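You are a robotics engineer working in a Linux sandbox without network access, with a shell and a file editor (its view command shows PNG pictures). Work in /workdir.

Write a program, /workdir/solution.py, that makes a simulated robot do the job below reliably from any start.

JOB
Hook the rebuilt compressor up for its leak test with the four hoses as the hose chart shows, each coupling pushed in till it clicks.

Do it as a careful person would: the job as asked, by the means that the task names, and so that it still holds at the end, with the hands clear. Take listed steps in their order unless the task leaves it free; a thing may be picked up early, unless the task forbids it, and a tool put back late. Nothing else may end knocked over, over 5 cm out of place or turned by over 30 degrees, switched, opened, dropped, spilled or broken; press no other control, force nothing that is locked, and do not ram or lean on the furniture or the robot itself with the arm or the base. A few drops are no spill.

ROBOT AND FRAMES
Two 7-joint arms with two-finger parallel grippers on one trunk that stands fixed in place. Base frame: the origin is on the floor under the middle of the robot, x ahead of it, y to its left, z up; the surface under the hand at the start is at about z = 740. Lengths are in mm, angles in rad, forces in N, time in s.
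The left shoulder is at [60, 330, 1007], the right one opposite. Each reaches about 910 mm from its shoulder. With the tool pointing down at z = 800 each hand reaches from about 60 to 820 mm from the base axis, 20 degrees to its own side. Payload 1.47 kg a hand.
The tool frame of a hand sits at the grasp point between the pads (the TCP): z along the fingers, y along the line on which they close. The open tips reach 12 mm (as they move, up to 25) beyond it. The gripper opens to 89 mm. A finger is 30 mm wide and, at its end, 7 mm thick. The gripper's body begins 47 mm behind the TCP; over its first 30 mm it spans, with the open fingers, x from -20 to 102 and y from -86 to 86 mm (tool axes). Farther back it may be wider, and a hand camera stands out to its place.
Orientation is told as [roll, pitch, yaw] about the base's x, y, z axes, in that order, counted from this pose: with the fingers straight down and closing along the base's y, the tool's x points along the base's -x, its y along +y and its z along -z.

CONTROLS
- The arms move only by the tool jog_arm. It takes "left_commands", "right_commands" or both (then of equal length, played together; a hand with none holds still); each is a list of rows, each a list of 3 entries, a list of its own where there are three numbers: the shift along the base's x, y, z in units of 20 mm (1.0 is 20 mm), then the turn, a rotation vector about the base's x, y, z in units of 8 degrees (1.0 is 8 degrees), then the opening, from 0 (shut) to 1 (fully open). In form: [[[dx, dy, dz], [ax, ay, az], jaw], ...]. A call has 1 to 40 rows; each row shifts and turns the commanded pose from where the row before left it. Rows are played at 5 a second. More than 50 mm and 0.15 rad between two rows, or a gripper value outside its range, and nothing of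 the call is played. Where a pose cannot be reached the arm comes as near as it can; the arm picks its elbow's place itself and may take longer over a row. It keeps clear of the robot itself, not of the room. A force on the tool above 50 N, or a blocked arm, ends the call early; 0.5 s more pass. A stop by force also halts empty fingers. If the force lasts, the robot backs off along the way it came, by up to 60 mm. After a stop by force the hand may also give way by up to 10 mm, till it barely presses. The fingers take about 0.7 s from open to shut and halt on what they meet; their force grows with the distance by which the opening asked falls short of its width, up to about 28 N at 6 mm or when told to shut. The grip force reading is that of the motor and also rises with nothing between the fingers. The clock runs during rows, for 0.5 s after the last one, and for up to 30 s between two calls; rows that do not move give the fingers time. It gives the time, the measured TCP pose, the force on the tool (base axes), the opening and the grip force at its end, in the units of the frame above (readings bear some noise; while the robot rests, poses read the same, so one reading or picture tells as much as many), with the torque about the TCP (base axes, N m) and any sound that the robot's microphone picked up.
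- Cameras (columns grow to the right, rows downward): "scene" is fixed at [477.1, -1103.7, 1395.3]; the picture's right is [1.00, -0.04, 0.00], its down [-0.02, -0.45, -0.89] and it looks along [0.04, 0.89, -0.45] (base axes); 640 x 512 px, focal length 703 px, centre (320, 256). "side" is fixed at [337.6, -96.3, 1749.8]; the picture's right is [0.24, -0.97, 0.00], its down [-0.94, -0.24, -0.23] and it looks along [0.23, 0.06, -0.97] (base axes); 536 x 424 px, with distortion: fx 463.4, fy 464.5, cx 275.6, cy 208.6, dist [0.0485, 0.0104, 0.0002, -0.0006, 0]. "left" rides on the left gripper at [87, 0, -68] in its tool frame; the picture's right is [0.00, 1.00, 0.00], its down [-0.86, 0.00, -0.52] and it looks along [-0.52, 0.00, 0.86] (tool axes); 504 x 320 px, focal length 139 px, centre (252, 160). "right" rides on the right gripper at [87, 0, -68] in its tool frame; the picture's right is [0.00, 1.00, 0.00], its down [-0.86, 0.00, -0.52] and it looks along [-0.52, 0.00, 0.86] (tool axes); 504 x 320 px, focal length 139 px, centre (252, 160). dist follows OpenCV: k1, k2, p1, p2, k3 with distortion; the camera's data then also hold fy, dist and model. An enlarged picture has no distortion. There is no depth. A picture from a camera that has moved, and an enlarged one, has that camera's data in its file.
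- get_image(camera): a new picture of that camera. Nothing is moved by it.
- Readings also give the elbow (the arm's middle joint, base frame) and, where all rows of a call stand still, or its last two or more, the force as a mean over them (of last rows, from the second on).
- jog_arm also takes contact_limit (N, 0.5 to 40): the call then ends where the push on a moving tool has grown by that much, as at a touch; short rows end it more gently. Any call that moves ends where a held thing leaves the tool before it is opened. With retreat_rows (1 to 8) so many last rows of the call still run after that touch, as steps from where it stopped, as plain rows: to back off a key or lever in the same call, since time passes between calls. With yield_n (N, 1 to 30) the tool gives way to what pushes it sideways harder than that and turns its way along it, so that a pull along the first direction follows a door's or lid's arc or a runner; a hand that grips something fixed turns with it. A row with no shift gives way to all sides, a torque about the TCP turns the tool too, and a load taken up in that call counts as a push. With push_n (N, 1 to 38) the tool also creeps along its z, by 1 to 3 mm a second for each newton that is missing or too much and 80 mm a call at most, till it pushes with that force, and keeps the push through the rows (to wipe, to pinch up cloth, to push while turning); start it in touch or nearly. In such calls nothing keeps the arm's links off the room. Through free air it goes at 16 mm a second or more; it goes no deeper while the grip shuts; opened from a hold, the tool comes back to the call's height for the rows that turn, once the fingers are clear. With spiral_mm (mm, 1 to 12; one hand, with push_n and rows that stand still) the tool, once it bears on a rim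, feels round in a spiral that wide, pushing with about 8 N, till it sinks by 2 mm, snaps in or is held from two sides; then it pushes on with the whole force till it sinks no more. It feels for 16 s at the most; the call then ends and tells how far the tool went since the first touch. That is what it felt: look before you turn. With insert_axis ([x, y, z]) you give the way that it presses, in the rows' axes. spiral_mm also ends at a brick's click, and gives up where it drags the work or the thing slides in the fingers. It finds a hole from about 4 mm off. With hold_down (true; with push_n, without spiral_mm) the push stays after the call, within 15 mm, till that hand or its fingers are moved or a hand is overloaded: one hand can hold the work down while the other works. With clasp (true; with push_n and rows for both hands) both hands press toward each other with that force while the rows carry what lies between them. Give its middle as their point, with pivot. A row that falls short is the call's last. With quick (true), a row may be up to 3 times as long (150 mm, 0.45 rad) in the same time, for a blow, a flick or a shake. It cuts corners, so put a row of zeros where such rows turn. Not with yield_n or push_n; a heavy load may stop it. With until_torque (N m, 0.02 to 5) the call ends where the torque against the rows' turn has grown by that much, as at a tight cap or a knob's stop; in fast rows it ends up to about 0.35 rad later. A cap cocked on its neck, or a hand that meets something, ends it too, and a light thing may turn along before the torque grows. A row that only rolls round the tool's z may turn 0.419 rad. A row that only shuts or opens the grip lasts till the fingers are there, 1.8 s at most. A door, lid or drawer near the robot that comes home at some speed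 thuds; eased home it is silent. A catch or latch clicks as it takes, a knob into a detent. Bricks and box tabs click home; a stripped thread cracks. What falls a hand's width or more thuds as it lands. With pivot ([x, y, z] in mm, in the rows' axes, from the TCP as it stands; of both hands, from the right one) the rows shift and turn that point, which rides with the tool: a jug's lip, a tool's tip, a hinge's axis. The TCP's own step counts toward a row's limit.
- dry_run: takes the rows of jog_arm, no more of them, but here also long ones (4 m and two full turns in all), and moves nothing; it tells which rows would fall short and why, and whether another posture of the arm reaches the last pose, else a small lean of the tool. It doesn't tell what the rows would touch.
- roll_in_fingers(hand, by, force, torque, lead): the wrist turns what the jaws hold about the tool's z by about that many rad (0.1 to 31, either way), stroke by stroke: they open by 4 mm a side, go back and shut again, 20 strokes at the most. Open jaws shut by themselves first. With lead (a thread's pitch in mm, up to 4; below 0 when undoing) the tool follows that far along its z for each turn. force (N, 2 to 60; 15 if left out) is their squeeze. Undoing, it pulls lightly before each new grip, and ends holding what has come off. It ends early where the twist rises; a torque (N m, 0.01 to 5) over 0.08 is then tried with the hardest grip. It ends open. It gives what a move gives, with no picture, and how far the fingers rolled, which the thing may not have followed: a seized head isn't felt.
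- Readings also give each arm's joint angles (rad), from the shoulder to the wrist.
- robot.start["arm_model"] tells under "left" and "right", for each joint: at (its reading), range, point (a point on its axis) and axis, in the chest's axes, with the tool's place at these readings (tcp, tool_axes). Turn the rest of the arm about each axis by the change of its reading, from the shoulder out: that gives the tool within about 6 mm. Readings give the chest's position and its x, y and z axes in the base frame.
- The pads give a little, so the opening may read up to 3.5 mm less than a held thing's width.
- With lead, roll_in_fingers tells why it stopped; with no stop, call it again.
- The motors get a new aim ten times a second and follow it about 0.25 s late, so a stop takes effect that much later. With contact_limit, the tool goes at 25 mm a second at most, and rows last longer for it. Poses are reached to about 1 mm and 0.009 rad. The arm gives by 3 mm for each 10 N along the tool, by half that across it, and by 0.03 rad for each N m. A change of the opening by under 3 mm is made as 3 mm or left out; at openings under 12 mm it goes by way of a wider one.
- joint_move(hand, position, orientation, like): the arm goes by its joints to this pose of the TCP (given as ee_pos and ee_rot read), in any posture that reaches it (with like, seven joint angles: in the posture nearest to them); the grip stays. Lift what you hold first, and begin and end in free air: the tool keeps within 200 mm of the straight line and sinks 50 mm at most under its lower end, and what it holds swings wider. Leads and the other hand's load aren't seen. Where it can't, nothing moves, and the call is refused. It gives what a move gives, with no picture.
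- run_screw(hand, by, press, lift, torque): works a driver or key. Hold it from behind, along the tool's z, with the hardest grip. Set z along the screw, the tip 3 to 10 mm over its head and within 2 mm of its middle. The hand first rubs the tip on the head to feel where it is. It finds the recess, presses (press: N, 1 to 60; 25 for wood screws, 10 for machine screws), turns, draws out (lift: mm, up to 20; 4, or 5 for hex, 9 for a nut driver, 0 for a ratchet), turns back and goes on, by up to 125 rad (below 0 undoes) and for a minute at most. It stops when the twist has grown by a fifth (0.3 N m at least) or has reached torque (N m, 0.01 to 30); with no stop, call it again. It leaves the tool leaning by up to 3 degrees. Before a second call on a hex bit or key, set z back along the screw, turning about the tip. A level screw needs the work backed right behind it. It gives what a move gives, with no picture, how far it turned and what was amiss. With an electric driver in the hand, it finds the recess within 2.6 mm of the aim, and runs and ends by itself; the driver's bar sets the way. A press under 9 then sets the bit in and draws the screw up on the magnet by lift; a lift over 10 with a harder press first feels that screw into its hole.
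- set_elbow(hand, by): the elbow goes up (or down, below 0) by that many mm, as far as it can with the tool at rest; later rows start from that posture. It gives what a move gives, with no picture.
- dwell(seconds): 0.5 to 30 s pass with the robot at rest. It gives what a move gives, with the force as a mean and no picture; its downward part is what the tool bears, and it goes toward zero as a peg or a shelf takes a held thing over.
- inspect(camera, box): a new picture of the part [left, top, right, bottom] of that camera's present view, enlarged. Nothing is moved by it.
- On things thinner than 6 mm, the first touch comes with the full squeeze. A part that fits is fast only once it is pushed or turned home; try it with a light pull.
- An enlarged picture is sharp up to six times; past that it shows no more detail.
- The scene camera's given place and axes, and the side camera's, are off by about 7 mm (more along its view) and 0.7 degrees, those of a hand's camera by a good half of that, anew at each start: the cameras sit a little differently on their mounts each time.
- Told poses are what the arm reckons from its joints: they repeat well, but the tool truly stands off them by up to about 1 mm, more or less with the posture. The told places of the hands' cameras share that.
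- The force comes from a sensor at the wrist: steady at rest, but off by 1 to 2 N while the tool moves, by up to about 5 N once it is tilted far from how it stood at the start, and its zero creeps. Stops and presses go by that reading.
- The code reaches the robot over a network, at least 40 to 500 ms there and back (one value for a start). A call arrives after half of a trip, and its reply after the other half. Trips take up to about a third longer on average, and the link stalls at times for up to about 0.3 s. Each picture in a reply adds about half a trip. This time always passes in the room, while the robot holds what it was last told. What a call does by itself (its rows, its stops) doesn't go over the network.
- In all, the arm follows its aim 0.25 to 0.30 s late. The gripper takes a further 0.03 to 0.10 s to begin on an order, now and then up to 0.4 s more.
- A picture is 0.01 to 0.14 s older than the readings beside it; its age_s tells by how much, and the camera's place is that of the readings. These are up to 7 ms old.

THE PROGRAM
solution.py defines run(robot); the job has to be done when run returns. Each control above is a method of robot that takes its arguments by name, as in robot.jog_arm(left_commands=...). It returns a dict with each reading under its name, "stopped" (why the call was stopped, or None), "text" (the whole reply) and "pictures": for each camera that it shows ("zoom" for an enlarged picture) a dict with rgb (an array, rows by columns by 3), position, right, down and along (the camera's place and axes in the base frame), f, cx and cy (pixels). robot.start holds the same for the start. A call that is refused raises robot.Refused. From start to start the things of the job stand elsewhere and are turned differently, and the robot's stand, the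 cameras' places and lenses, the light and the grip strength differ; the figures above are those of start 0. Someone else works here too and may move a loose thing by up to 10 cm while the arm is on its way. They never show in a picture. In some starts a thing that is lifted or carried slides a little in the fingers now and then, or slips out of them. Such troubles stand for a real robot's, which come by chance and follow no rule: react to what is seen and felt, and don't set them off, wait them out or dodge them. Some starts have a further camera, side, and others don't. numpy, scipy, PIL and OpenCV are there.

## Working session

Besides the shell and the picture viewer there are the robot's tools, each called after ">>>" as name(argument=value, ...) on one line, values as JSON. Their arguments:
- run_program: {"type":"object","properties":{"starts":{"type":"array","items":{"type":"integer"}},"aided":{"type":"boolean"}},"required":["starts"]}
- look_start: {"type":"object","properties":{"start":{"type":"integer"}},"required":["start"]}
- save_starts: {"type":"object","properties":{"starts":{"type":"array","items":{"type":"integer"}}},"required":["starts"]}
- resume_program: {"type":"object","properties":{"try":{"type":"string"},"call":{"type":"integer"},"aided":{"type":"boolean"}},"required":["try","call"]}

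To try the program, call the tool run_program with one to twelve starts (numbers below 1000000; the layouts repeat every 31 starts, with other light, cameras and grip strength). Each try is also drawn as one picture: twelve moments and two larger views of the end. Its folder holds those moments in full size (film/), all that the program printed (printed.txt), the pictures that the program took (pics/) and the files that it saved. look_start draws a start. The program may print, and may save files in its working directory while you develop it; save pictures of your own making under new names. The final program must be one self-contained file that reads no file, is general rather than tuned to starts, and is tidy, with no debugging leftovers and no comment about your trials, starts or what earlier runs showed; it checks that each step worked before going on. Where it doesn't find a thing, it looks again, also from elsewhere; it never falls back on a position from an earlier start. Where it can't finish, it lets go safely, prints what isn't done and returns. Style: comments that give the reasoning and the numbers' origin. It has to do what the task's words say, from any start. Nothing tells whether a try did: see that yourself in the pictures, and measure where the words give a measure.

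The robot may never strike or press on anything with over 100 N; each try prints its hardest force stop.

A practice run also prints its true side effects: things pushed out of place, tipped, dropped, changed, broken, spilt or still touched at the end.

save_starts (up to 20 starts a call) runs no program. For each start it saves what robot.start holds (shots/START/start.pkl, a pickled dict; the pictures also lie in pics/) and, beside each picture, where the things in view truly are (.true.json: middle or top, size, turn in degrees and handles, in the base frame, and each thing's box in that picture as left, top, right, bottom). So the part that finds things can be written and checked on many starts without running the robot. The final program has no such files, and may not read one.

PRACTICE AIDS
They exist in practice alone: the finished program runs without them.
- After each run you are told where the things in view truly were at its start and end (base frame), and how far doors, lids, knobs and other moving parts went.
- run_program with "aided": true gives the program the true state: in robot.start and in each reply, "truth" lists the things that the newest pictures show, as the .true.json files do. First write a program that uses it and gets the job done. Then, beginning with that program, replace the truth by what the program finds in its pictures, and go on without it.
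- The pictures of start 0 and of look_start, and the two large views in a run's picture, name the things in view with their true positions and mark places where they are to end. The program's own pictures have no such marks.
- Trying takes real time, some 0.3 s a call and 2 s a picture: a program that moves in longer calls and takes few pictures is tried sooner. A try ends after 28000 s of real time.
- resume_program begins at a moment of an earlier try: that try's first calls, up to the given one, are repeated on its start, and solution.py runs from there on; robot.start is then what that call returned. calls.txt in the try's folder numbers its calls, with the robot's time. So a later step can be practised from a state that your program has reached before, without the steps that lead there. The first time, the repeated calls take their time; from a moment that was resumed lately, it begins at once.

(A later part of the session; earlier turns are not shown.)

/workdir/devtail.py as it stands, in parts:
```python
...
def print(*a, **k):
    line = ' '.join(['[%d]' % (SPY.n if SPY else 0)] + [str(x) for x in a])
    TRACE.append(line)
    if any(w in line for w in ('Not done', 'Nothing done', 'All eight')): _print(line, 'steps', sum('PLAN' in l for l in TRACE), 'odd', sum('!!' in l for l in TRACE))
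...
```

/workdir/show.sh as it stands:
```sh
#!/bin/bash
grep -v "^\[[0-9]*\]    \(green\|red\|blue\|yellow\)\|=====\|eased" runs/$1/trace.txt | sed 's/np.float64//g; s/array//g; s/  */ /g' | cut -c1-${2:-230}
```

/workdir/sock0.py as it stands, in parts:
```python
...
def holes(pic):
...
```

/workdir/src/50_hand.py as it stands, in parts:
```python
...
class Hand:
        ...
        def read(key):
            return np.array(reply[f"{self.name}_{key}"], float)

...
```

>>> run_program(starts=[2,3,4,5,7,8,9,10,11,12,13,14], aided=true)

```text
start 2: the program ran to its end; ended at 1035 s after 507 calls; force stops 0; side effects: none; picture: runs/016_start2/film.png
truly, at the start (base frame, mm): green hose middle [537.0, 221.0, 748.0]; green coupling middle [592.0, 16.0, 749.0], turned -158.0 degrees; green coupling middle [499.0, 430.0, 748.0], turned -173.0 degrees; yellow hose middle [555.0, 196.0, 745.0]; yellow coupling middle [534.0, -71.0, 748.0], turned 25.0 degrees; yellow coupling middle [556.0, 462.0, 748.0], turned -135.0 degrees; blue hose middle [607.0, 134.0, 745.0]; blue coupling middle [602.0, 382.0, 748.0], turned -156.0 degrees; blue coupling middle [613.0, -113.0, 748.0], turned 23.0 degrees; red hose middle [506.0, 21.0, 745.0]; red coupling middle [490.0, 278.0, 748.0], turned -145.0 degrees; red coupling middle [513.0, -236.0, 748.0], turned 20.0 degrees
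truly, at the end (base frame, mm): green hose middle [674.0, 217.0, 924.0]; green coupling middle [675.0, 175.0, 804.0], turned 53.0 degrees; green coupling middle [675.0, 270.0, 823.0], turned -135.0 degrees; yellow hose middle [683.0, 249.0, 956.0]; yellow coupling middle [675.0, 125.0, 804.0], turned 179.0 degrees; yellow coupling middle [675.0, 385.0, 856.0], turned -49.0 degrees; blue hose middle [680.0, -34.0, 966.0]; blue coupling middle [675.0, 75.0, 804.0], turned -167.0 degrees; blue coupling middle [675.0, -176.0, 902.0], turned -179.0 degrees; red hose middle [685.0, -88.0, 971.0]; red coupling middle [675.0, 25.0, 804.0], turned -180.0 degrees; red coupling middle [675.0, -224.0, 902.0], turned 85.0 degrees; sight glass middle [525.0, 525.0, 758.0], turned -90.0 degrees; high-side valve middle [585.0, 525.0, 766.0], turned -90.0 degrees; high-side gauge middle [660.0, 525.0, 792.0], turned -90.0 degrees; suction cap middle [505.0, -580.0, 748.0], turned 90.0 degrees
[507] Not done: blue hose at S steps 8 odd 0

start 3: the program ran to its end; ended at 1244 s after 502 calls; force stops 0; side effects: none; picture: runs/016_start3/film.png
truly, at the start (base frame, mm): green hose middle [510.0, 240.0, 749.0]; green coupling middle [368.0, 86.0, 748.0], turned 132.0 degrees; green coupling middle [612.0, 424.0, 748.0], turned 157.0 degrees; yellow hose middle [520.0, 156.0, 745.0]; yellow coupling middle [561.0, -107.0, 748.0], turned 15.0 degrees; yellow coupling middle [458.0, 416.0, 748.0], turned -138.0 degrees; blue hose middle [586.0, 23.0, 745.0]; blue coupling middle [605.0, 270.0, 748.0], turned -161.0 degrees; blue coupling middle [567.0, -223.0, 748.0], turned 14.0 degrees; red hose middle [490.0, 183.0, 748.0]; red coupling middle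 [553.0, 430.0, 748.0], turned -22.0 degrees; red coupling middle [481.0, -72.0, 748.0], turned 3.0 degrees
truly, at the end (base frame, mm): green hose middle [680.0, 218.0, 924.0]; green coupling middle [675.0, 175.0, 804.0], turned 135.0 degrees; green coupling middle [675.0, 270.0, 823.0], turned -22.0 degrees; yellow hose middle [682.0, 249.0, 956.0]; yellow coupling middle [675.0, 126.0, 804.0], turned 179.0 degrees; yellow coupling middle [675.0, 385.0, 856.0], turned -49.0 degrees; blue hose middle [682.0, -38.0, 965.0]; blue coupling middle [675.0, 75.0, 804.0], turned -180.0 degrees; blue coupling middle [675.0, -176.0, 902.0], turned 111.0 degrees; red hose middle [688.0, -88.0, 972.0]; red coupling middle [675.0, 25.0, 804.0], turned 136.0 degrees; red coupling middle [675.0, -224.0, 902.0], turned 123.0 degrees; sight glass middle [525.0, 525.0, 758.0], turned -90.0 degrees; high-side valve middle [585.0, 525.0, 766.0], turned -90.0 degrees; suction cap middle [505.0, -580.0, 748.0], turned 90.0 degrees; high-side gauge middle [670.0, 527.0, 792.0], turned -79.0 degrees
[502] All eight couplings have clicked in. steps 11 odd 6

start 4: the program ran to its end; ended at 1932 s after 938 calls; force stops 0; side effects: none; picture: runs/016_start4/film.png
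truly, at the start (base frame, mm): green hose middle [605.0, 137.0, 749.0]; green coupling middle [632.0, -74.0, 749.0], turned -79.0 degrees; green coupling middle [605.0, 348.0, 748.0], turned -172.0 degrees; yellow hose middle [470.0, 57.0, 745.0]; yellow coupling middle [466.0, -211.0, 748.0], turned 15.0 degrees; yellow coupling middle [474.0, 324.0, 748.0], turned -159.0 degrees; blue hose middle [609.0, -27.0, 745.0]; blue coupling middle [609.0, 221.0, 748.0], turned -165.0 degrees; blue coupling middle [607.0, -274.0, 748.0], turned -3.0 degrees; red hose middle [551.0, -90.0, 745.0]; red coupling middle [510.0, 164.0, 748.0], turned -155.0 degrees; red coupling middle [609.0, -341.0, 748.0], turned 37.0 degrees; sight glass middle [525.0, 475.0, 758.0], turned -90.0 degrees; high-side valve middle [585.0, 475.0, 766.0], turned -90.0 degrees; high-side gauge middle [660.0, 475.0, 792.0], turned -90.0 degrees
truly, at the end (base frame, mm): green hose middle [677.0, 163.0, 924.0]; green coupling middle [675.0, 125.0, 804.0], turned 138.0 degrees; green coupling middle [675.0, 221.0, 823.0], turned 180.0 degrees; yellow hose middle [679.0, 197.0, 956.0]; yellow coupling middle [675.0, 76.0, 804.0], turned 125.0 degrees; yellow coupling middle [675.0, 335.0, 856.0], turned -57.0 degrees; blue hose middle [686.0, -89.0, 965.0]; blue coupling middle [675.0, 25.0, 804.0], turned -179.0 degrees; blue coupling middle [675.0, -226.0, 902.0], turned 97.0 degrees; red hose middle [681.0, -137.0, 971.0]; red coupling middle [675.0, -25.0, 804.0], turned -180.0 degrees; red coupling middle [675.0, -274.0, 902.0], turned 99.0 degrees; sight glass middle [525.0, 475.0, 758.0], turned -90.0 degrees; high-side valve middle [585.0, 475.0, 766.0], turned -90.0 degrees; high-side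 gauge middle [660.0, 475.0, 792.0], turned -90.0 degrees; high-side handwheel middle [490.0, 585.0, 748.0], turned 90.0 degrees
[938] Not done: yellow hose at VAC steps 14 odd 7

start 5: the program ran to its end; ended at 1177 s after 502 calls; force stops 1, the hardest at 50 N; side effects: none; picture: runs/016_start5/film.png
truly, at the start (base frame, mm): green hose middle [605.0, 194.0, 745.0]; green coupling middle [606.0, -18.0, 748.0], turned 14.0 degrees; green coupling middle [604.0, 407.0, 748.0], turned -165.0 degrees; yellow hose middle [551.0, 156.0, 745.0]; yellow coupling middle [595.0, -108.0, 748.0], turned 25.0 degrees; yellow coupling middle [507.0, 420.0, 748.0], turned -150.0 degrees; blue hose middle [657.0, -24.0, 745.0]; blue coupling middle [667.0, 223.0, 748.0], turned -165.0 degrees; blue coupling middle [648.0, -272.0, 748.0], turned 11.0 degrees; red hose middle [534.0, 58.0, 745.0]; red coupling middle [495.0, 313.0, 748.0], turned -153.0 degrees; red coupling middle [573.0, -196.0, 748.0], turned 24.0 degrees
truly, at the end (base frame, mm): green hose middle [731.0, 217.0, 925.0]; green coupling middle [725.0, 175.0, 805.0], turned 179.0 degrees; green coupling middle [725.0, 271.0, 823.0], turned -115.0 degrees; yellow hose middle [732.0, 248.0, 956.0]; yellow coupling middle [725.0, 125.0, 804.0], turned 179.0 degrees; yellow coupling middle [725.0, 386.0, 856.0], turned -79.0 degrees; blue hose middle [733.0, -38.0, 965.0]; blue coupling middle [725.0, 75.0, 804.0], turned -180.0 degrees; blue coupling middle [725.0, -176.0, 902.0], turned 93.0 degrees; red hose middle [737.0, -87.0, 971.0]; red coupling middle [725.0, 25.0, 804.0], turned -178.0 degrees; red coupling middle [725.0, -224.0, 902.0], turned 63.0 degrees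; sight glass middle [575.0, 525.0, 758.0], turned -90.0 degrees; suction cap middle [555.0, -580.0, 748.0], turned 90.0 degrees; high-side valve middle [635.0, 525.0, 766.0], turned -90.0 degrees; high-side gauge middle [710.0, 525.0, 792.0], turned -90.0 degrees
[502] All eight couplings have clicked in. steps 10 odd 2

start 7: the program ran to its end; ended at 1038 s after 529 calls; force stops 0; side effects: none; picture: runs/016_start7/film.png
truly, at the start (base frame, mm): green hose middle [630.0, 147.0, 745.0]; green coupling middle [611.0, -65.0, 748.0], turned 15.0 degrees; green coupling middle [651.0, 358.0, 748.0], turned -158.0 degrees; yellow hose middle [500.0, 144.0, 745.0]; yellow coupling middle [464.0, -121.0, 748.0], turned 8.0 degrees; yellow coupling middle [537.0, 409.0, 748.0], turned -166.0 degrees; blue hose middle [631.0, 190.0, 747.0]; blue coupling middle [559.0, 427.0, 748.0], turned -160.0 degrees; blue coupling middle [688.0, -51.0, 748.0], turned -165.0 degrees; red hose middle [515.0, 42.0, 745.0]; red coupling middle [560.0, 296.0, 748.0], turned -157.0 degrees; red coupling middle [463.0, -210.0, 748.0], turned 8.0 degrees; sight glass middle [575.0, 525.0, 758.0], turned -90.0 degrees
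truly, at the end (base frame, mm): green hose middle [730.0, 216.0, 924.0]; green coupling middle [725.0, 175.0, 804.0], turned 180.0 degrees; green coupling middle [725.0, 270.0, 823.0], turned -126.0 degrees; yellow hose middle [735.0, 249.0, 956.0]; yellow coupling middle [725.0, 125.0, 804.0], turned 179.0 degrees; yellow coupling middle [725.0, 385.0, 856.0], turned -50.0 degrees; blue hose middle [731.0, -34.0, 963.0]; blue coupling middle [725.0, 75.0, 804.0], turned -91.0 degrees; blue coupling middle [725.0, -176.0, 902.0], turned 40.0 degrees; red hose middle [780.0, -96.0, 935.0]; red coupling middle [725.0, 26.0, 804.0], turned -177.0 degrees; red coupling middle [726.0, -223.0, 902.0], turned 62.0 degrees; sight glass middle [575.0, 525.0, 758.0], turned -90.0 degrees; suction cap middle [555.0, -580.0, 748.0], turned 90.0 degrees; high-side valve middle [635.0, 525.0, 766.0], turned -90.0 degrees; high-side gauge middle [710.0, 525.0, 792.0], turned -90.0 degrees
[529] Not done: yellow hose at VAC steps 9 odd 1

start 8: the program ran to its end; ended at 1364 s after 666 calls; force stops 0; side effects: none; picture: runs/016_start8/film.png
truly, at the start (base frame, mm): green hose middle [619.0, 207.0, 745.0]; green coupling middle [599.0, -5.0, 748.0], turned 8.0 degrees; green coupling middle [639.0, 418.0, 748.0], turned -171.0 degrees; yellow hose middle [492.0, 196.0, 745.0]; yellow coupling middle [445.0, -67.0, 748.0], turned 5.0 degrees; yellow coupling middle [541.0, 460.0, 748.0], turned -170.0 degrees; blue hose middle [664.0, -32.0, 745.0]; blue coupling middle [663.0, 216.0, 748.0], turned -162.0 degrees; blue coupling middle [666.0, -279.0, 748.0], turned 14.0 degrees; red hose middle [529.0, 92.0, 745.0]; red coupling middle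 [544.0, 349.0, 748.0], turned -165.0 degrees; red coupling middle [513.0, -165.0, 748.0], turned 11.0 degrees; sight glass middle [575.0, 525.0, 758.0], turned -90.0 degrees; high-side valve middle [635.0, 525.0, 766.0], turned -90.0 degrees; high-side gauge middle [710.0, 525.0, 792.0], turned -90.0 degrees; high-side handwheel middle [540.0, 635.0, 748.0], turned 90.0 degrees
truly, at the end (base frame, mm): green hose middle [731.0, 216.0, 924.0]; green coupling middle [725.0, 175.0, 804.0], turned 179.0 degrees; green coupling middle [725.0, 271.0, 823.0], turned -119.0 degrees; yellow hose middle [730.0, 247.0, 956.0]; yellow coupling middle [725.0, 125.0, 804.0], turned 154.0 degrees; yellow coupling middle [725.0, 385.0, 856.0], turned -56.0 degrees; blue hose middle [733.0, -39.0, 965.0]; blue coupling middle [725.0, 75.0, 804.0], turned -179.0 degrees; blue coupling middle [725.0, -176.0, 902.0], turned 99.0 degrees; red hose middle [737.0, -87.0, 971.0]; red coupling middle [725.0, 25.0, 804.0], turned -180.0 degrees; red coupling middle [725.0, -224.0, 902.0], turned 77.0 degrees; sight glass middle [575.0, 525.0, 758.0], turned -90.0 degrees; suction cap middle [555.0, -580.0, 748.0], turned 90.0 degrees; high-side valve middle [635.0, 525.0, 766.0], turned -90.0 degrees; high-side gauge middle [710.0, 525.0, 792.0], turned -90.0 degrees
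[666] All eight couplings have clicked in. steps 12 odd 4

start 9: the program ran to its end; ended at 1189 s after 508 calls; force stops 0; side effects: none; picture: runs/016_start9/film.png
truly, at the start (base frame, mm): green hose middle [561.0, 31.0, 749.0]; green coupling middle [594.0, -179.0, 748.0], turned -171.0 degrees; green coupling middle [528.0, 241.0, 748.0], turned -174.0 degrees; yellow hose middle [439.0, -58.0, 745.0]; yellow coupling middle [444.0, -325.0, 748.0], turned 17.0 degrees; yellow coupling middle [435.0, 210.0, 748.0], turned -157.0 degrees; blue hose middle [610.0, -128.0, 745.0]; blue coupling middle [616.0, 120.0, 748.0], turned -161.0 degrees; blue coupling middle [607.0, -375.0, 748.0], turned 16.0 degrees; red hose middle [588.0, 22.0, 745.0]; red coupling middle [611.0, 278.0, 748.0], turned -2.0 degrees; red coupling middle [532.0, -227.0, 748.0], turned -20.0 degrees; sight glass middle [525.0, 425.0, 758.0], turned -90.0 degrees; high-side valve middle [585.0, 425.0, 766.0], turned -90.0 degrees; high-side gauge middle [660.0, 425.0, 792.0], turned -90.0 degrees
truly, at the end (base frame, mm): green hose middle [673.0, 118.0, 924.0]; green coupling middle [675.0, 75.0, 804.0], turned 47.0 degrees; green coupling middle [675.0, 171.0, 823.0], turned -90.0 degrees; yellow hose middle [684.0, 150.0, 956.0]; yellow coupling middle [675.0, 25.0, 804.0], turned 179.0 degrees; yellow coupling middle [675.0, 285.0, 856.0], turned -46.0 degrees; blue hose middle [680.0, -139.0, 966.0]; blue coupling middle [675.0, -25.0, 805.0], turned -179.0 degrees; blue coupling middle [675.0, -276.0, 902.0], turned 99.0 degrees; red hose middle [682.0, -182.0, 972.0]; red coupling middle [675.0, -75.0, 804.0], turned 172.0 degrees; red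 coupling middle [675.0, -323.0, 902.0], turned -135.0 degrees; sight glass middle [525.0, 425.0, 758.0], turned -90.0 degrees; high-side valve middle [585.0, 425.0, 766.0], turned -90.0 degrees; high-side handwheel middle [490.0, 535.0, 748.0], turned 90.0 degrees; high-side gauge middle [660.0, 425.0, 792.0], turned -90.0 degrees
[508] All eight couplings have clicked in. steps 11 odd 3

start 10: the program ran to its end; ended at 1017 s after 466 calls; force stops 1, the hardest at 50 N; side effects: none; picture: runs/016_start10/film.png
truly, at the start (base frame, mm): green hose middle [575.0, 129.0, 745.0]; green coupling middle [574.0, -83.0, 748.0], turned 32.0 degrees; green coupling middle [579.0, 342.0, 748.0], turned -95.0 degrees; yellow hose middle [524.0, 154.0, 745.0]; yellow coupling middle [535.0, -111.0, 748.0], turned 7.0 degrees; yellow coupling middle [475.0, 416.0, 748.0], turned -141.0 degrees; blue hose middle [597.0, -59.0, 745.0]; blue coupling middle [586.0, 188.0, 748.0], turned -151.0 degrees; blue coupling middle [607.0, -307.0, 748.0], turned 25.0 degrees; red hose middle [478.0, 61.0, 747.0]; red coupling middle [579.0, 293.0, 758.0], turned -57.0 degrees; red coupling middle [449.0, -190.0, 748.0], turned 22.0 degrees
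truly, at the end (base frame, mm): green hose middle [682.0, 116.0, 924.0]; green coupling middle [675.0, 75.0, 804.0], turned 180.0 degrees; green coupling middle [675.0, 170.0, 823.0], turned -114.0 degrees; yellow hose middle [682.0, 148.0, 956.0]; yellow coupling middle [675.0, 25.0, 804.0], turned 179.0 degrees; yellow coupling middle [675.0, 285.0, 856.0], turned -57.0 degrees; blue hose middle [683.0, -139.0, 966.0]; blue coupling middle [675.0, -25.0, 805.0], turned -180.0 degrees; blue coupling middle [675.0, -276.0, 902.0], turned 99.0 degrees; red hose middle [686.0, -184.0, 970.0]; red coupling middle [675.0, -75.0, 804.0], turned -134.0 degrees; red coupling middle [675.0, -324.0, 902.0], turned 11.0 degrees; sight glass middle [525.0, 425.0, 758.0], turned -90.0 degrees; high-side valve middle [585.0, 425.0, 766.0], turned -90.0 degrees; high-side handwheel middle [490.0, 535.0, 748.0], turned 90.0 degrees; high-side gauge middle [660.0, 425.0, 792.0], turned -90.0 degrees
[466] All eight couplings have clicked in. steps 8 odd 1

start 11: the program ran to its end; ended at 1221 s after 664 calls; force stops 0; side effects: none; picture: runs/016_start11/film.png
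truly, at the start (base frame, mm): green hose middle [568.0, 126.0, 745.0]; green coupling middle [540.0, -85.0, 748.0], turned 6.0 degrees; green coupling middle [597.0, 337.0, 748.0], turned -173.0 degrees; yellow hose middle [424.0, -79.0, 745.0]; yellow coupling middle [454.0, -344.0, 748.0], turned 22.0 degrees; yellow coupling middle [394.0, 187.0, 748.0], turned -153.0 degrees; blue hose middle [594.0, -79.0, 745.0]; blue coupling middle [609.0, 168.0, 748.0], turned -166.0 degrees; blue coupling middle [581.0, -326.0, 748.0], turned 10.0 degrees; red hose middle [502.0, 9.0, 745.0]; red coupling middle [526.0, 265.0, 748.0], turned -167.0 degrees; red coupling middle [478.0, -248.0, 748.0], turned 10.0 degrees; sight glass middle [525.0, 425.0, 758.0], turned -90.0 degrees; high-side valve middle [585.0, 425.0, 766.0], turned -90.0 degrees; high-side gauge middle [660.0, 425.0, 792.0], turned -90.0 degrees
truly, at the end (base frame, mm): green hose middle [681.0, 118.0, 924.0]; green coupling middle [675.0, 75.0, 804.0], turned 179.0 degrees; green coupling middle [675.0, 171.0, 823.0], turned -95.0 degrees; yellow hose middle [694.0, 152.0, 954.0]; yellow coupling middle [675.0, 25.0, 804.0], turned 180.0 degrees; yellow coupling middle [675.0, 285.0, 856.0], turned -98.0 degrees; blue hose middle [672.0, -134.0, 966.0]; blue coupling middle [675.0, -25.0, 804.0], turned 180.0 degrees; blue coupling middle [675.0, -275.0, 902.0], turned -158.0 degrees; red hose middle [677.0, -182.0, 971.0]; red coupling middle [675.0, -75.0, 804.0], turned -102.0 degrees; red coupling middle [675.0, -323.0, 902.0], turned 178.0 degrees; sight glass middle [525.0, 425.0, 758.0], turned -90.0 degrees; high-side valve middle [585.0, 425.0, 766.0], turned -90.0 degrees; high-side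 handwheel middle [490.0, 535.0, 748.0], turned 90.0 degrees; high-side gauge middle [660.0, 425.0, 792.0], turned -90.0 degrees
[664] Not done: yellow hose at VAC steps 10 odd 1

start 12: the program ran to its end; ended at 1407 s after 703 calls; force stops 0; side effects: none; picture: runs/016_start12/film.png
truly, at the start (base frame, mm): green hose middle [603.0, 55.0, 745.0]; green coupling middle [613.0, -158.0, 748.0], turned 18.0 degrees; green coupling middle [591.0, 267.0, 748.0], turned -165.0 degrees; yellow hose middle [462.0, 184.0, 745.0]; yellow coupling middle [468.0, -84.0, 748.0], turned 17.0 degrees; yellow coupling middle [457.0, 451.0, 748.0], turned -157.0 degrees; blue hose middle [546.0, 89.0, 745.0]; blue coupling middle [536.0, 334.0, 748.0], turned -138.0 degrees; blue coupling middle [501.0, -152.0, 748.0], turned -5.0 degrees; red hose middle [565.0, -42.0, 747.0]; red coupling middle [519.0, 211.0, 748.0], turned 56.0 degrees; red coupling middle [610.0, -296.0, 748.0], turned 36.0 degrees; sight glass middle [525.0, 475.0, 758.0], turned -90.0 degrees; high-side valve middle [585.0, 475.0, 766.0], turned -90.0 degrees; high-side gauge middle [660.0, 475.0, 792.0], turned -90.0 degrees
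truly, at the end (base frame, mm): green hose middle [681.0, 166.0, 924.0]; green coupling middle [675.0, 125.0, 804.0], turned 180.0 degrees; green coupling middle [675.0, 220.0, 823.0], turned -121.0 degrees; yellow hose middle [680.0, 196.0, 956.0]; yellow coupling middle [675.0, 75.0, 805.0], turned 175.0 degrees; yellow coupling middle [675.0, 335.0, 856.0], turned -55.0 degrees; blue hose middle [687.0, -89.0, 965.0]; blue coupling middle [675.0, 25.0, 804.0], turned -180.0 degrees; blue coupling middle [675.0, -226.0, 902.0], turned 85.0 degrees; red hose middle [682.0, -135.0, 971.0]; red coupling middle [675.0, -25.0, 804.0], turned 180.0 degrees; red coupling middle [675.0, -274.0, 902.0], turned 99.0 degrees; sight glass middle [525.0, 475.0, 758.0], turned -90.0 degrees; high-side valve middle [585.0, 475.0, 766.0], turned -90.0 degrees; high-side gauge middle [660.0, 475.0, 792.0], turned -90.0 degrees; high-side handwheel middle [490.0, 585.0, 748.0], turned 90.0 degrees
[703] Not done: yellow hose at VAC steps 11 odd 6

start 13: the program ran to its end; ended at 1048 s after 436 calls; force stops 0; side effects: none; picture: runs/016_start13/film.png
truly, at the start (base frame, mm): green hose middle [549.0, 85.0, 745.0]; green coupling middle [536.0, -127.0, 748.0], turned 13.0 degrees; green coupling middle [550.0, 297.0, 748.0], turned -158.0 degrees; yellow hose middle [452.0, 158.0, 745.0]; yellow coupling middle [451.0, -109.0, 748.0], turned 16.0 degrees; yellow coupling middle [453.0, 426.0, 748.0], turned -159.0 degrees; blue hose middle [583.0, -31.0, 745.0]; blue coupling middle [607.0, 215.0, 748.0], turned -158.0 degrees; blue coupling middle [556.0, -277.0, 748.0], turned 16.0 degrees; red hose middle [513.0, 51.0, 745.0]; red coupling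 middle [498.0, 308.0, 748.0], turned -156.0 degrees; red coupling middle [528.0, -206.0, 748.0], turned 23.0 degrees
truly, at the end (base frame, mm): green hose middle [681.0, 167.0, 924.0]; green coupling middle [675.0, 125.0, 804.0], turned 179.0 degrees; green coupling middle [675.0, 220.0, 823.0], turned -91.0 degrees; yellow hose middle [682.0, 198.0, 956.0]; yellow coupling middle [675.0, 75.0, 804.0], turned 180.0 degrees; yellow coupling middle [675.0, 335.0, 856.0], turned -54.0 degrees; blue hose middle [684.0, -89.0, 965.0]; blue coupling middle [675.0, 25.0, 804.0], turned -179.0 degrees; blue coupling middle [675.0, -226.0, 902.0], turned 92.0 degrees; red hose middle [686.0, -137.0, 971.0]; red coupling middle [675.0, -25.0, 804.0], turned -179.0 degrees; red coupling middle [675.0, -274.0, 902.0], turned 79.0 degrees; sight glass middle [525.0, 475.0, 758.0], turned -90.0 degrees; high-side valve middle [585.0, 475.0, 766.0], turned -90.0 degrees; high-side gauge middle [660.0, 475.0, 792.0], turned -90.0 degrees; high-side handwheel middle [490.0, 585.0, 748.0], turned 90.0 degrees
[436] All eight couplings have clicked in. steps 8 odd 0

start 14: the program ran to its end; ended at 1246 s after 685 calls; force stops 0; side effects: none; picture: runs/016_start14/film.png
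truly, at the start (base frame, mm): green hose middle [529.0, 58.0, 745.0]; green coupling middle [536.0, -154.0, 748.0], turned 16.0 degrees; green coupling middle [522.0, 271.0, 748.0], turned -163.0 degrees; yellow hose middle [435.0, 60.0, 745.0]; yellow coupling middle [452.0, -207.0, 748.0], turned 19.0 degrees; yellow coupling middle [420.0, 327.0, 748.0], turned -155.0 degrees; blue hose middle [571.0, -70.0, 745.0]; blue coupling middle [610.0, 175.0, 749.0], turned 81.0 degrees; blue coupling middle [532.0, -314.0, 749.0], turned -100.0 degrees; red hose middle [560.0, -8.0, 748.0]; red coupling middle [549.0, 250.0, 748.0], turned -179.0 degrees; red coupling middle [575.0, -265.0, 748.0], turned -173.0 degrees; sight glass middle [525.0, 375.0, 758.0], turned -90.0 degrees; high-side valve middle [585.0, 375.0, 766.0], turned -90.0 degrees; high-side gauge middle [660.0, 375.0, 792.0], turned -90.0 degrees; high-side handwheel middle [490.0, 485.0, 748.0], turned 90.0 degrees
truly, at the end (base frame, mm): green hose middle [674.0, 64.0, 924.0]; green coupling middle [675.0, 25.0, 804.0], turned 89.0 degrees; green coupling middle [675.0, 121.0, 823.0], turned 180.0 degrees; yellow hose middle [683.0, 99.0, 956.0]; yellow coupling middle [675.0, -25.0, 804.0], turned 180.0 degrees; yellow coupling middle [675.0, 235.0, 856.0], turned -56.0 degrees; blue hose middle [682.0, -183.0, 963.0]; blue coupling middle [675.0, -75.0, 804.0], turned 1.0 degrees; blue coupling middle [675.0, -326.0, 904.0], turned 2.0 degrees; red hose middle [679.0, -232.0, 971.0]; red coupling middle [675.0, -125.0, 804.0], turned -89.0 degrees; red coupling middle [675.0, -374.0, 902.0], turned 5.0 degrees; sight glass middle [525.0, 375.0, 758.0], turned -90.0 degrees; high-side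 handwheel middle [490.0, 485.0, 748.0], turned 90.0 degrees; high-side valve middle [585.0, 375.0, 766.0], turned -90.0 degrees; high-side gauge middle [660.0, 375.0, 792.0], turned -90.0 degrees
[684] Not done: blue hose at S, red hose at D steps 10 odd 5
```

```bash
cd /workdir && for s in 2 3 4 5 7 8 9 10 11 12 13 14; do echo "== $s"; grep -h "seated?" runs/016_start$s/trace.txt | sed 's/  */ /g' | awk '{printf "%s ", $0; if (NR%2==0) print ""}' | sed 's/\[[0-9]*\] seated? //g' | cut -c1-160; echo; done | grep -v '^$' | head -90
```

```text
== 2
INLET [-0.15 -0.26 -2.26] [0.24] VAC [-0.04 0.06 -2.4 ] [0.51 0.27] 
N2 [-0.53 0.38 -0.95] [0.06 0.08] GAS [-0.13 -0.3 -1.87] [0.19 0.17 0.1 ] 
LOW [-0.43 -0.07 -1.56] [0.26 0.22] HIGH [ 0.21 0. -2.32] [0.17 0.18 0.21] 
S [ 0.04 0.55 -3.73] [0.41] D [-0.22 0.03 -2.8 ] [0.37] 
== 3
INLET [-0.18 0.04 -1.37] [0.23] VAC [-0.06 0.3 -0.67] [0.52 0.39 0.46] 
N2 [-0.43 0.41 -0.85] [0.07 0.09] GAS [ 0.67 -0.56 -0.79] [0.24 0.24 0.16] 
LOW [ 0. -0.18 -0.76] [0.42 0.37] S [-0.29 -0.26 -1.18] [0.03] 
HIGH [ 0.67 0.21 -1.04] [0.31 0.35 0.23] D [-0.35 0.31 -0.59] [0.07] 
== 4
INLET [ 0.31 -0.84 -1.19] [0.21] VAC [-0.39 -0.4 -0.63] [0.47 0.41] 
N2 [-0.07 -0.58 -0.94] [0.06 0.06] GAS [-0.6 -0.97 -0.54] [0.15 0.16 0.11] 
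LOW [-0.97 -0.68 0.71] [0.3 0.33] S [-0.27 -0.13 -1.1 ] [0.03] 
HIGH [-0.52 -0.54 -0.38] [0.22 0.22 0.2 ] D [-0.44 0.05 -0.94] [0.05] 
VAC [ 0.04 -0. -4.03] [0.52 0.5 0.5 ] INLET [ 0.43 -1.07 -1.87] [0.19] 
VAC [-0.18 -0.13 0.15] [0.46 0.43] N2 [-0.62 -0.63 -0.54] [0.06 0.1 ] 
GAS [-0.71 -0.96 -0.47] [0.14 0.17 0.11] LOW [-0.79 -0.6 0.63] [0.28 0.33] 
S [-0.3 -0.14 -0.64] [0.03] HIGH [-0.38 -0.45 -0.36] [0.2 0.22 0.2 ] 
D [-0.42 0.08 -0.55] [0.05] VAC [ 0.34 0.04 -3.71] [0.52 0.45 0.65] 
INLET [ 0.41 -1.13 -1.54] [0.21] VAC [-0.52 -0.16 -0.45] [0.45 0.43] 
N2 [-0.39 -0.76 -0.88] [0.07 0.07] GAS [-0.81 -1.12 -0.33] [0.14 0.17 0.11] 
LOW [-1.05 -0.67 0.64] [0.33 0.37] S [-0.3 -0.02 -1.1 ] [0.03] 
HIGH [-0.7 -0.44 -0.41] [0.17 0.2 0.2 ] D [-0.38 0.07 -1.05] [0.05] 
VAC [-0.07 0.09 -4.3 ] [0.39 0.52 0.56] 
== 5
INLET [-0.21 0.2 -1.95] [0.22] VAC [-0.19 0.45 -1.91] [0.5 0.34] 
N2 [-0.98 1.01 -0.84] [0.07 0.08] GAS [ 0.08 -0.58 -0.71] [0.2 0.21 0.12] 
LOW [-0.61 0.33 -1.04] [0.33 0.21] S [-0.17 0.59 -1.71] [0.02] 
HIGH [ 0.16 0.53 -1.81] [0.23 0.13 0.16] D [-0.17 1.01 -1.41] [0.04] 
== 7
INLET [-0.13 -0.26 -1.68] [0.23] VAC [-0.23 0.61 -1.88] [0.56 0.42] 
N2 [-1.15 0.69 -0.46] [0.06 0.08] GAS [-0.21 -0.03 -1.75] [0.19 0.19 0.12] 
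LOW [-0.44 0.22 -1.81] [0.29 0.29 0.24] S [-0.24 0.77 -1.82] [0.04] 
HIGH [ 0.29 1.05 -1.59] [0.16 0.21 0.2 ] D [-0.04 1.43 -1.71] [0.06] 
VAC [ 0.03 0.18 -4.83] [0.64 0.5 0.61] 
== 8
INLET [-0.21 -0.12 -1.09] [0.22] VAC [ 0.08 0. -1.94] [0.4 0.4] 
N2 [-0.18 0.27 -1.46] [0.06 0.06] GAS [ 0.73 -0.96 -1.62] [0.14 0.15 0.13] 
LOW [-0.31 -0.44 -1.18] [0.27 0.33] HIGH [ 0.43 -0.67 -1.61] [0.19 0.26 0.24] 
VAC [-0.29 0.03 -4.77] [0.52 0.43 0.55] S [-0.23 -0.33 -3.19] [0.4] 
D [-0.3 -0.2 -3.01] [0.31] INLET [-0.23 0.03 -1.63] [0.21] 
VAC [ 0.17 -0.08 -2.12] [0.38 0.43] N2 [-0.37 0.52 -1.44] [0.06 0.05] 
GAS [ 0.93 -0.93 -1.72] [0.17 0.17 0.16] LOW [-0.11 -0.42 -1.28] [0.23 0.36] 
HIGH [ 0.54 -0.7 -1.65] [0.16 0.27 0.25] S [-0.56 -0.32 -1.45] [0.4 0.41] 
D [-0.22 -0.18 -1.56] [0.33] 
== 9
INLET [-0.21 0.08 -1.85] [0.22] VAC [-0.05 0.34 -1.5 ] [0.41 0.38] 
N2 [-0.54 0.7 -1.22] [0.07 0.08] GAS [-0.09 -0.47 -1.3 ] [0.17 0.18 0.1 ] 
LOW [-0.33 -0.1 0.43] [0.22 0.38 0.27] S [-0.21 0.13 -1.11] [0.03] 
HIGH [ 0.23 0.38 -1.23] [0.18 0.24 0.17] D [-0.13 0.91 -0.7 ] [0.05] 
== 10
INLET [-0.18 -0.09 -1.71] [0.22] VAC [-0.34 0.18 -1.02] [0.44 0.39] 
N2 [-0.51 0.12 -0.81] [0.05 0.07] GAS [-0.19 -0.62 -0.48] [0.15 0.17 0.1 ] 
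LOW [-0.63 -0.23 0.27] [0.29 0.3 0.26] S [-0.24 0.01 -1.99] [0.02] 
HIGH [-0.24 0.1 -1.19] [0.2 0.22 0.19] D [-0.23 0.41 -1.67] [0.04] 
== 11
INLET [-0.18 -0.24 -2.47] [0.23] VAC [ 0.31 -1.43 -2.6 ] [0.46 0.45] 
N2 [-0.01 -0.26 -1.99] [0.07 0.08] GAS [ 1.38 -2.02 -3.29] [0.24 0.19 0.21] 
LOW [-0.1 -1.52 -2.32] [0.25 0.29] S [-0.33 0.15 -2.08] [0.03] 
HIGH [-0.81 -1.01 -1.59] [0.18 0.36 0.22] D [-0.5 -0.02 -1.76] [0.05] 
VAC [-0.5 -0.43 -8.26] [0.64 0.5 0.73] 
== 12
INLET [-0.06 -0.15 -2.31] [0.19] VAC [-0.81 0.96 -0.38] [0.44 0.4 ] 
N2 [-0.45 0.42 -1.22] [0.05 0.06] GAS [-0.94 0.24 -0.05] [0.19 0.18 0.12] 
LOW [-1.19 0.64 0.58] [0.27 0.39] S [-0.3 1.16 0.15] [0.09] 
HIGH [-0.6 1.35 0.12] [0.2 0.23 0.18] D [-0.14 1.26 -0.49] [0.05] 
VAC [-0.44 0.44 -3.77] [0.58 0.42 0.5 ] 
== 13
INLET [ 0.12 -0.43 -2.11] [0.18] VAC [-0.28 0.09 -1.51] [0.45 0.35] 
N2 [-0.55 -0.05 -1.67] [0.05 0.06] GAS [-0.12 -0.62 -1.2 ] [0.18 0.17 0.1 ] 
LOW [-0.71 -0.08 -0.61] [0.25 0.25] S [-0.31 -0.06 -1.25] [0.03] 
HIGH [ 0.03 -0.18 -1.05] [0.2 0.16 0.2 ] D [-0.28 0.65 -1.02] [0.04] 
== 14
INLET [-0.06 -0.48 -0.76] [0.2] VAC [-0.89 -0.3 0.96] [0.39 0.3 0.4 ] 
N2 [ 0.19 -0.39 -0.29] [0.08 0.1 ] GAS [-0.72 -1.01 -0.76] [0.19 0.21 0.16] 
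LOW [-1.16 -0.86 0.98] [0.42 0.47] HIGH [-1.13 -0.3 0.46] [0.35 0.34 0.29] 
LOW [-0.49 -1.51 -0.76] [0.69 0.4 0.61] S [-0.12 -0.25 -7.55] [0.51] 
D [-0.52 -0.53 -5.84] [0.41] 
```

```bash
cd /workdir && python3 - <<'E'
import re,numpy as np,glob
np.set_printoptions(suppress=True,precision=2,linewidth=200)
pick=[];held=[];holes=[]
for s in (2,3,4,5,7,8,9,10,11,12,13,14):
    T=open(f'runs/016_start{s}/trace.txt').read().split('\n')
    out=[]
    for l in T:
        m=re.search(r'ERR \[([^\]]*)\] tilt (\d+)/(\d+)',l)
        if m:
            e=np.r_[np.array(m[1].split(),float),int(m[2])-int(m[3])]
            (pick if ' pick ' in l else held).append(e)
        m=re.search(r'hole \[([^\]]*)\]',l)
        if m: holes.append(np.array(m[1].split(),float))
        if 'PLAN' in l: out.append(' |'+' '.join(l.split()[2:]).replace('left','L').replace('right','R').replace('Grip ',''))
        if ' push ' in l: out.append('+' if 'True' in l else '-')
        if '!!' in l: out.append('!')
    print(s,''.join(out)); print('   ',[l[:200] for l in T if 'tips' in l or 'mounts' in l][-1].replace('array','').replace('  ',' '), sum('tips' in l for l in T))
for n,a in (('pick',pick),('held',held),('holes',holes)):
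    a=np.array(a); print(n,len(a),'median',np.median(a,0),'p10',np.percentile(a,10,0),'p90',np.percentile(a,90,0),'max',np.abs(a).max(0))
print('holes missing',np.mean([np.abs(h).max()==0 or np.abs(h).max()>4 for h in holes]))
E
```

```text
2  |L red HIGH 69+ |R red D 4+ |L green N2 71+ |L green GAS 7+ |L yellow VAC 68+ |L yellow INLET 6+ |R blue S 88+ |L blue LOW 27+
    [49] mounts [(([ 1. , -0.37, -0.66]), ([ 0.11, -0.05, 0.35])), (([-3.03, -4.2 , 13.55]), ([-0.39, 0.06, -0.24]))] 3
3  |L green GAS 66+ |L green N2 9! |L green N2 25! |L green N2 Rake 40! |L green N2 4+ |L red HIGH 76!+!! |R red D 4+ |L blue LOW 75+ |R blue S 3+ |L yellow VAC 72+ |L yellow INLET 4+
    [46] mounts [(([-3.44, 0.22, -5.93]), ([-0.41, 0.75, -0.48])), (([ 0.18, -1.9 , -7.1 ]), ([-0.57, 0.62, -0.33]))] 2
4  |L red HIGH 67+ |R yellow VAC 71+ |L yellow INLET 4+ |L blue LOW Rake 131 |L green N2 71+ |L green GAS 23+ |L blue LOW 64+ |R blue S 4+ |R red D 4+ |L yellow VAC 13!! |L yellow VAC 26!! |L yellow VAC 38+ |R yellow VAC 72!! |R yellow VAC 72!+
    [46] mounts [(([-5.18, 0.82, -2.02]), ([0.1 , 0. , 0.17])), (([ 3.16, 2.57, -0.88]), ([0.51, 0.22, 0.12]))] 2
5  |L green GAS 67+ |L green N2 3+ |L yellow VAC 71+ |L yellow INLET 4+ |L red HIGH 71+ |R red D 5+ |L blue LOW 87! |L blue LOW Rake 103 |L blue LOW 64!+ |R blue S 4+
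    [46] mounts [(([-1.8 , -1.35, -1.85]), ([-0.06, -0.06, -0.2 ])), (([-0.92, 0.05, 0.14]), ([-0.22, -0.05, 0.12]))] 2
7  |L red HIGH 72+ |R red D 3+ |L yellow VAC 75+ |L yellow INLET 5+ |L blue LOW 65+ |R blue S Rake 56! |R blue S 3+ |L green GAS 66+ |L green N2 6+
    [46] mounts [(([ 0.27, 1.26, -2.6 ]), ([-0.15, -0.24, -0.03])), (([-5.78, -3.03, -2.79]), ([0.01, 0.04, 0.25]))] 2
8  |L green GAS 66+ |L green N2 4+ |L red HIGH 74! |L red HIGH 68+ |R red D 4+ |L yellow VAC 75+ |L yellow INLET 5+ |L blue LOW Rake 104! |L blue LOW 69+ |R blue S 5+ |L yellow VAC 20!! |L yellow VAC 25+
    [49] mounts [(([-4.13, -3.17, 6.08]), ([-0.43, 0.2 , 0.03])), (([-4.24, -3.22, 10.61]), ([-0.48, -0.14, 0.17]))] 3
9  |L green N2 71+ |R green GAS 4+ |R yellow VAC 73+ |L yellow INLET 4+ |R red D 84+ |R red HIGH 20+ |L blue LOW 96! |L blue LOW Rake 107! |L blue LOW Rake 108! |L blue LOW 65+ |R blue S 9+
    [46] mounts [(([1.18, 2.67, 4.54]), ([-0.23, 0.77, -0.29])), (([-1.34, 2.69, -5.92]), ([ 0.15, 0.2 , -0.46]))] 2
10  |L green GAS 67-!+ |L green N2 3+ |L red HIGH 71+ |R red D 4+ |R yellow VAC 67+ |L yellow INLET 5+ |L blue LOW 71+ |R blue S 4+
    [46] mounts [(([ 2. , 2.55, -1.78]), ([-0.65, -0.02, -0.01])), (([-1.57, 2.16, -3.66]), ([-0.14, 0.14, -0.22]))] 2
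11  |L green GAS 67+ |L green N2 5+ |L red HIGH 71! |R yellow VAC 71---+ |L blue LOW 80 |L yellow INLET 4+ |R red D 88-+ |R red HIGH 6-+ |R blue S 89---+ |L blue LOW 19-+
    [46] mounts [(([ 3.41, -0.59, 1. ]), ([-0.51, -0.49, 0.09])), (([-2.25, -1.3 , 7.72]), ([0.67, 0.41, 0.42]))] 2
12  |L red HIGH 66+ |L blue LOW 67+ |R blue S 4+ |R green GAS 70+ |L green N2 6+ |L yellow VAC 70+ |L yellow INLET 5+ |R red D 14+ |L yellow VAC 16!! |L yellow VAC 32!! |L yellow VAC 40!!
    [46] mounts [(([-3.01, 4.28, 5.42]), ([-0.5 , 0.23, -0.05])), (([ 1. , -0.62, 5.06]), ([-0.04, 0.26, 0.6 ]))] 2
13  |L red HIGH 70+ |R red D 4+ |L green GAS 67+ |L green N2 3+ |L blue LOW 74+ |R blue S 4+ |R yellow VAC 75+ |L yellow INLET 5+
    [46] mounts [(([-2.81, 0.35, 7.52]), ([-0.31, 0.18, -0.03])), (([-3.92, -1.41, -2.58]), ([-0.62, 0.63, 0.25]))] 2
14  |L red HIGH 69+ |R yellow VAC 73+ |L yellow INLET 4+ |L green N2 74+ |R green GAS 3+ |R blue S 86+ |R red D 4+ |R blue LOW 22!+ |R blue S 20!! |R blue S Rake 46!!
    [46] mounts [(([-1.67, -3.08, -4.61]), ([0.17, 0.36, 0.3 ])), (([-0.82, -2.01, 3.4 ]), ([0.13, 0.14, 0.12]))] 2
pick 114 median [-0.12 -0.04  0.23  0.  ] p10 [-1.24 -0.75 -0.93 -1.  ] p90 [0.74 1.3  1.84 1.7 ] max [2.47 4.18 2.85 7.  ]
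held 110 median [-0.28  0.11  0.54 -1.  ] p10 [-1.23 -0.66 -0.86 -2.  ] p90 [0.63 1.12 2.16 0.  ] max [1.89 2.13 6.58 3.  ]
holes 110 median [-0.23  0.    0.  ] p10 [-1.08 -0.79  0.  ] p90 [0.74 0.53 0.  ] max [ 7.9  64.56  0.  ]
holes missing 0.14545454545454545
```

```bash
cd /workdir && ./show.sh 016_start11 210 | grep -v "loose\|score\|seated" | sed 's/\] \(True\|False\) .*/] \1/' | head -70; grep -h tips runs/016_start{2,8,11}/trace.txt -A1 | tr -d '\n' | sed 's/\[[0-9]*\] tips/\n/g' | cut -c1-120
```

```text
[4] tips [[-12.76 -1.33]
 [-11.72 -1.62]]
[8] tips [[ 1.66 18.02]
 [14.78 16.7 ]]
[46] {'INLET': [676.0, 286.8, 844.6], 'GAS': [676.1, 77.0, 792.1], 'VAC': [676.2, 26.7, 791.6], 'LOW': [676.3, -23.6, 791.9], 'HIGH': [676.4, -73.7, 792.1], 'S': [676.4, -274.8, 891.3], 'D': [676.5, -322.8, 891
[46] mounts [(([ 3.41, -0.59, 1. ]), ([-0.51, -0.49, 0.09])), (([-2.25, -1.3 , 7.72]), ([0.67, 0.41, 0.42]))]
[50] {'yellow': ['INLET', 'VAC'], 'green': ['N2', 'GAS'], 'blue': ['LOW', 'S'], 'red': ['HIGH', 'D']}
[65] PLAN left green GAS Grip 67
[72] pick left [ 0. 0.02 -1. ] 0.26 28.0 [ 0.04 -0.48 1.67] [-0.14 -0.99 0. ] [0.04 0.07] ERR [1.91 1.44 0.82] tilt 90/90
[74] width 16.3 [0.5 0.5 0.3] [-0.26 -0.38 0.45] depth 0.0
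[77] held [-5.76 0. 22.5 ] 0.26 seen [-6.18 0. 22.07] 0.26 hole [-0.86 -1.53 0. ] ERR [-0.28 0.01 1.37] tilt 0/0
[89] push 25.2/-0 22.7/3 21.6/6 18.6/6 17.9/11 17.4/13 17.0/17 16.4/20 16.1/22 12.1/20 [-2.8 1. 20. ] True
[109] PLAN left green N2 Grip 5
[116] pick left [ 0.49 -0.53 -0.69] 0.26 28.0 [-1.1 -0.74 2.77] [-0.16 0.71 -0.69] [0.06 0.07] ERR [-0.31 1.54 2.3 ] tilt 46/46
[118] width 17.2 [0.1 0.3 0.5] [ 0.19 0.34 -0.03] depth 2.0
[122] held [-6.64 0. 20.23] 0.26 seen [-5. 0. 21.98] 0.30 hole [-1.06 -0.39 0. ] ERR [-1.22 0.87 2.38] tilt 2/2
[135] push 24.1/1 22.5/4 22.3/6 21.3/9 18.4/10 18.1/14 17.5/17 16.9/21 16.6/24 16.3/28 11.7/25 [ 0. 0. 24.9] True
[156] PLAN left red HIGH Grip 71
[163] pick left [ 0. 0. -1.] 0.26 28.0 [-0.1 -1.87 2.15] [0.09 1. 0.01] [0.06 0.05] ERR [ 0.61 -0.47 2.02] tilt 90/90
[165] width 16.3 [-0.2 0. 0.4] [-0.73 -0.2 0.4 ] depth 1.1
[166] !! jog_arm ['stopped in row 5 (left hand): the held thing left the tool; the commanded pose is now the measured one']
[184] PLAN right yellow VAC Grip 71
[191] pick right [-0. 0.04 -1. ] 0.26 28.0 [-2.57 3.43 -0.27] [ 0.12 -0.99 -0.04] [0.08 0.08] ERR [0. 4.09 2.09] tilt 87/90
[193] width 16.3 [ 0.2 0.8 -0.1] [-0.71 -0.79 0.01] depth 2.0
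[197] held [-6.14 0. 20.09] 0.26 seen [-5.18 0. 21.11] 0.24 hole [0. 0. 0.] ERR [-1.13 0.26 5.98] tilt 1/3
[203] push 30.2/3 30.2/8 30.2/12 30.0/17 [-3.9 -2.2 17. ] False
[207] held [-5.18 0. 21.11] 0.24 seen [-5.04 0. 21.26] 0.25 hole [ 0.91 -0.79 0. ] ERR [-1.02 -0.06 6.26] tilt 0/2
[213] push 30.2/4 30.2/8 30.2/12 30.1/16 [-2. -0.5 16.5] False
[217] held [-5.04 0. 21.26] 0.25 seen [-5.04 0. 21.26] 0.25 hole [ 0.98 -0.82 0. ] ERR [-0.81 0.01 6.58] tilt 0/3
[222] push 30.2/4 30.2/8 30.1/13 [-2.9 -0.9 13.2] False
[226] held [-5.04 0. 21.26] 0.25 seen [-5.18 0. 21.11] 0.25 hole [ 0.8 -0.58 0. ] ERR [-1.1 -0.03 5.77] tilt 1/3
[236] push 27.1/2 26.1/5 23.5/5 22.7/10 22.3/13 21.7/17 21.4/20 16.9/17 [-0.7 -0.2 17.3] True
[256] PLAN left blue LOW Grip 80
[263] pick left [-0. -0.02 -1. ] 0.26 28.0 [-0.8 -0.86 3.76] [0.05 1. 0.02] [0.07 0.08] ERR [0.57 0.14 1.95] tilt 91/90
[264] width 28.3 [ 0.8 -3. 7.9] [ 3.35 -5.36 6.81] depth 0.8
[282] PLAN left yellow INLET Grip 4
[289] pick left [ 0.23 -0.11 -0.97] 0.26 28.0 [ 0.49 -1.4 1.72] [-0.88 0.4 -0.26] [0.07 0.12] ERR [2.11 0.21 1.44] tilt 75/76
[291] width 17.2 [-0.1 0.7 0.6] [ 0.35 0.25 -0.09] depth 2.0
[294] held [-7.04 0. 20.15] 0.26 seen [-7.04 0. 20.15] 0.23 hole [-0.97 -0.71 0. ] ERR [-0.51 -0.13 1.87] tilt 1/2
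[307] push 24.5/0 22.1/3 21.2/6 20.6/9 17.7/8 17.5/12 17.0/16 16.5/18 16.3/22 15.6/25 11.0/21 [-1. -0.3 21.1] True
[328] PLAN right red D Grip 88
[335] pick right [ 0. 0.01 -1. ] 0.26 28.0 [-1.78 3.99 1.05] [-0.08 -1. -0.02] [0.06 0.09] ERR [0.24 3.74 2.39] tilt 88/90
[337] width 16.3 [0.7 0.5 0.7] [0.35 0.29 0.1 ] depth 2.0
[340] held [-7.21 -0. 20.38] 0.26 seen [-6.66 -0. 20.96] 0.25 hole [0. 0. 0.] ERR [-1.87 0.84 3.09] tilt 0/2
[346] push 25.5/2 25.5/8 25.5/12 25.5/16 [-4.1 -1.9 16.2] False
[350] held [-8.31 -0. 22.53] 0.25 seen [-8.17 -0. 22.67] 0.24 hole [0. 0. 0.] ERR [0.13 1.57 0.68] tilt 0/1
[363] push 24.0/0 23.0/3 22.3/8 19.7/8 16.9/9 16.8/12 16.0/16 15.6/19 15.4/23 14.8/26 10.6/24 [-0.7 -0.8 24.1] True
[384] PLAN right red HIGH Grip 6
[391] pick right [ 0.43 -0.71 -0.56] 0.26 28.0 [-1.57 0.77 2.3 ] [-0.28 0.49 -0.83] [0.07 0.06] ERR [-0.2 0.55 1.6 ] tilt 34/33
[393] width 17.2 [0.3 1.4 0.7] [-0.91 0.17 -0.48] depth 2.0
[396] held [-6.04 -0. 20.29] 0.26 seen [-6.18 0. 20.14] 0.31 hole [0. 0. 0.] ERR [-0.1 1.63 1.59] tilt 3/3
[402] push 25.2/2 25.2/7 25.1/12 25.1/16 [-5.9 -2.9 16. ] False
[406] held [-7.51 0. 21.41] 0.31 seen [-7.65 0. 21.26] 0.31 hole [0. 0. 0.] ERR [ 0.53 1.37 -0.7 ] tilt 0/0
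[420] push 24.3/0 22.4/3 22.3/9 19.4/8 16.2/8 16.2/13 16.1/15 15.8/19 15.4/22 15.1/25 14.6/28 9.6/24 [-1.9 -1.2 23.7] True
[441] PLAN right blue S Grip 89
[448] pick right [ 0.34 -0.01 -0.94] 0.26 22.0 [-1.63 3.52 -2.21] [-0.06 -1. -0.01] [0.06 0.08] ERR [-0.26 4.18 1.7 ] tilt 89/90
[450] width 15.6 [0.8 1.2 0.7] [ 0. -0.34 0.1 ] depth -4.8
[453] held [-4.85 0. 26.74] 0.26 seen [-4.99 0. 26.6 ] 0.14 hole [0. 0. 0.] ERR [-1.43 1.26 2.11] tilt 6/7
[456] held [-4.99 0. 26.6 ] 0.14 seen [-5.14 0. 26.46] 0.13 hole [0. 0. 0.] ERR [-1.4 1.11 1.64] tilt 3/4
[463] push 25.0/0 24.5/5 24.4/9 24.4/13 24.4/17 [-3.5 -0.5 17.4] False
[468] held [-5.96 0. 27.31] 0.13 seen [-5.24 0. 28. ] 0.17 hole [0. 0. 0.] ERR [-0.26 0.68 0.88] tilt 1/2
[475] push 24.2/0 23.7/4 23.7/9 23.7/13 23.7/16 [-2.9 0.1 16.3] False
[480] held [-5.43 0. 28.2 ] 0.17 seen [-5.14 0. 28.48] 0.21 hole [0. 0. 0.] ERR [-0.96 0.89 1.62] tilt 1/3
[486] push 24.1/0 23.6/6 23.6/10 23.6/14 [-2.1 -0.2 13.8] False
[490] held [-5.21 0. 28.54] 0.21 seen [-4.92 0. 28.82] 0.22 hole [0. 0. 0.] ERR [-1.32 1.39 1.42] tilt 0/3
[502] push 23.7/-0 21.4/2 20.1/5 19.5/7 16.8/8 16.6/11 15.9/15 15.2/18 14.8/21 9.3/19 [-2.6 -0.2 18.7] True
[538] PLAN left blue LOW Grip 19
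[545] pick left [ 0.98 -0.12 -0.18] 0.26 28.0 [-1.77 0.07 1.28] [-0.14 0.33 -0.93] [0.11 0.23] ERR [ 0.3 0.63 -0.01] tilt 21/19
[547] width 16.3 [-0.2 1.3 0.7] [0.16 0.42 1.12] depth 2.0
[550] held [-7.62 0. 20.59] 0.27 seen [-7.76 0. 20.44] 0.26 hole [-1.12 -1.26 0. ] ERR [ 0.54 -0.71 0.17] tilt 0/3

 [[-2.98  3.19] [-4.23  2.1 ]]
 [[   4.48   26.03] [  43.47 -157.12]]
 [[ 4.01 27.38] [27.54 28.13]]--
 [[15.1  15.86] [23.87 16.17]]
 [[ 17.34  19.12] [ 46.65 -10.81]]
 [[15.48 19.08] [33.38 19.09]]--
 [[-12.76  -1.33] [-11.72  -1.62]]
 [[ 1.66 18.02] [14.78 16.7 ]]
```

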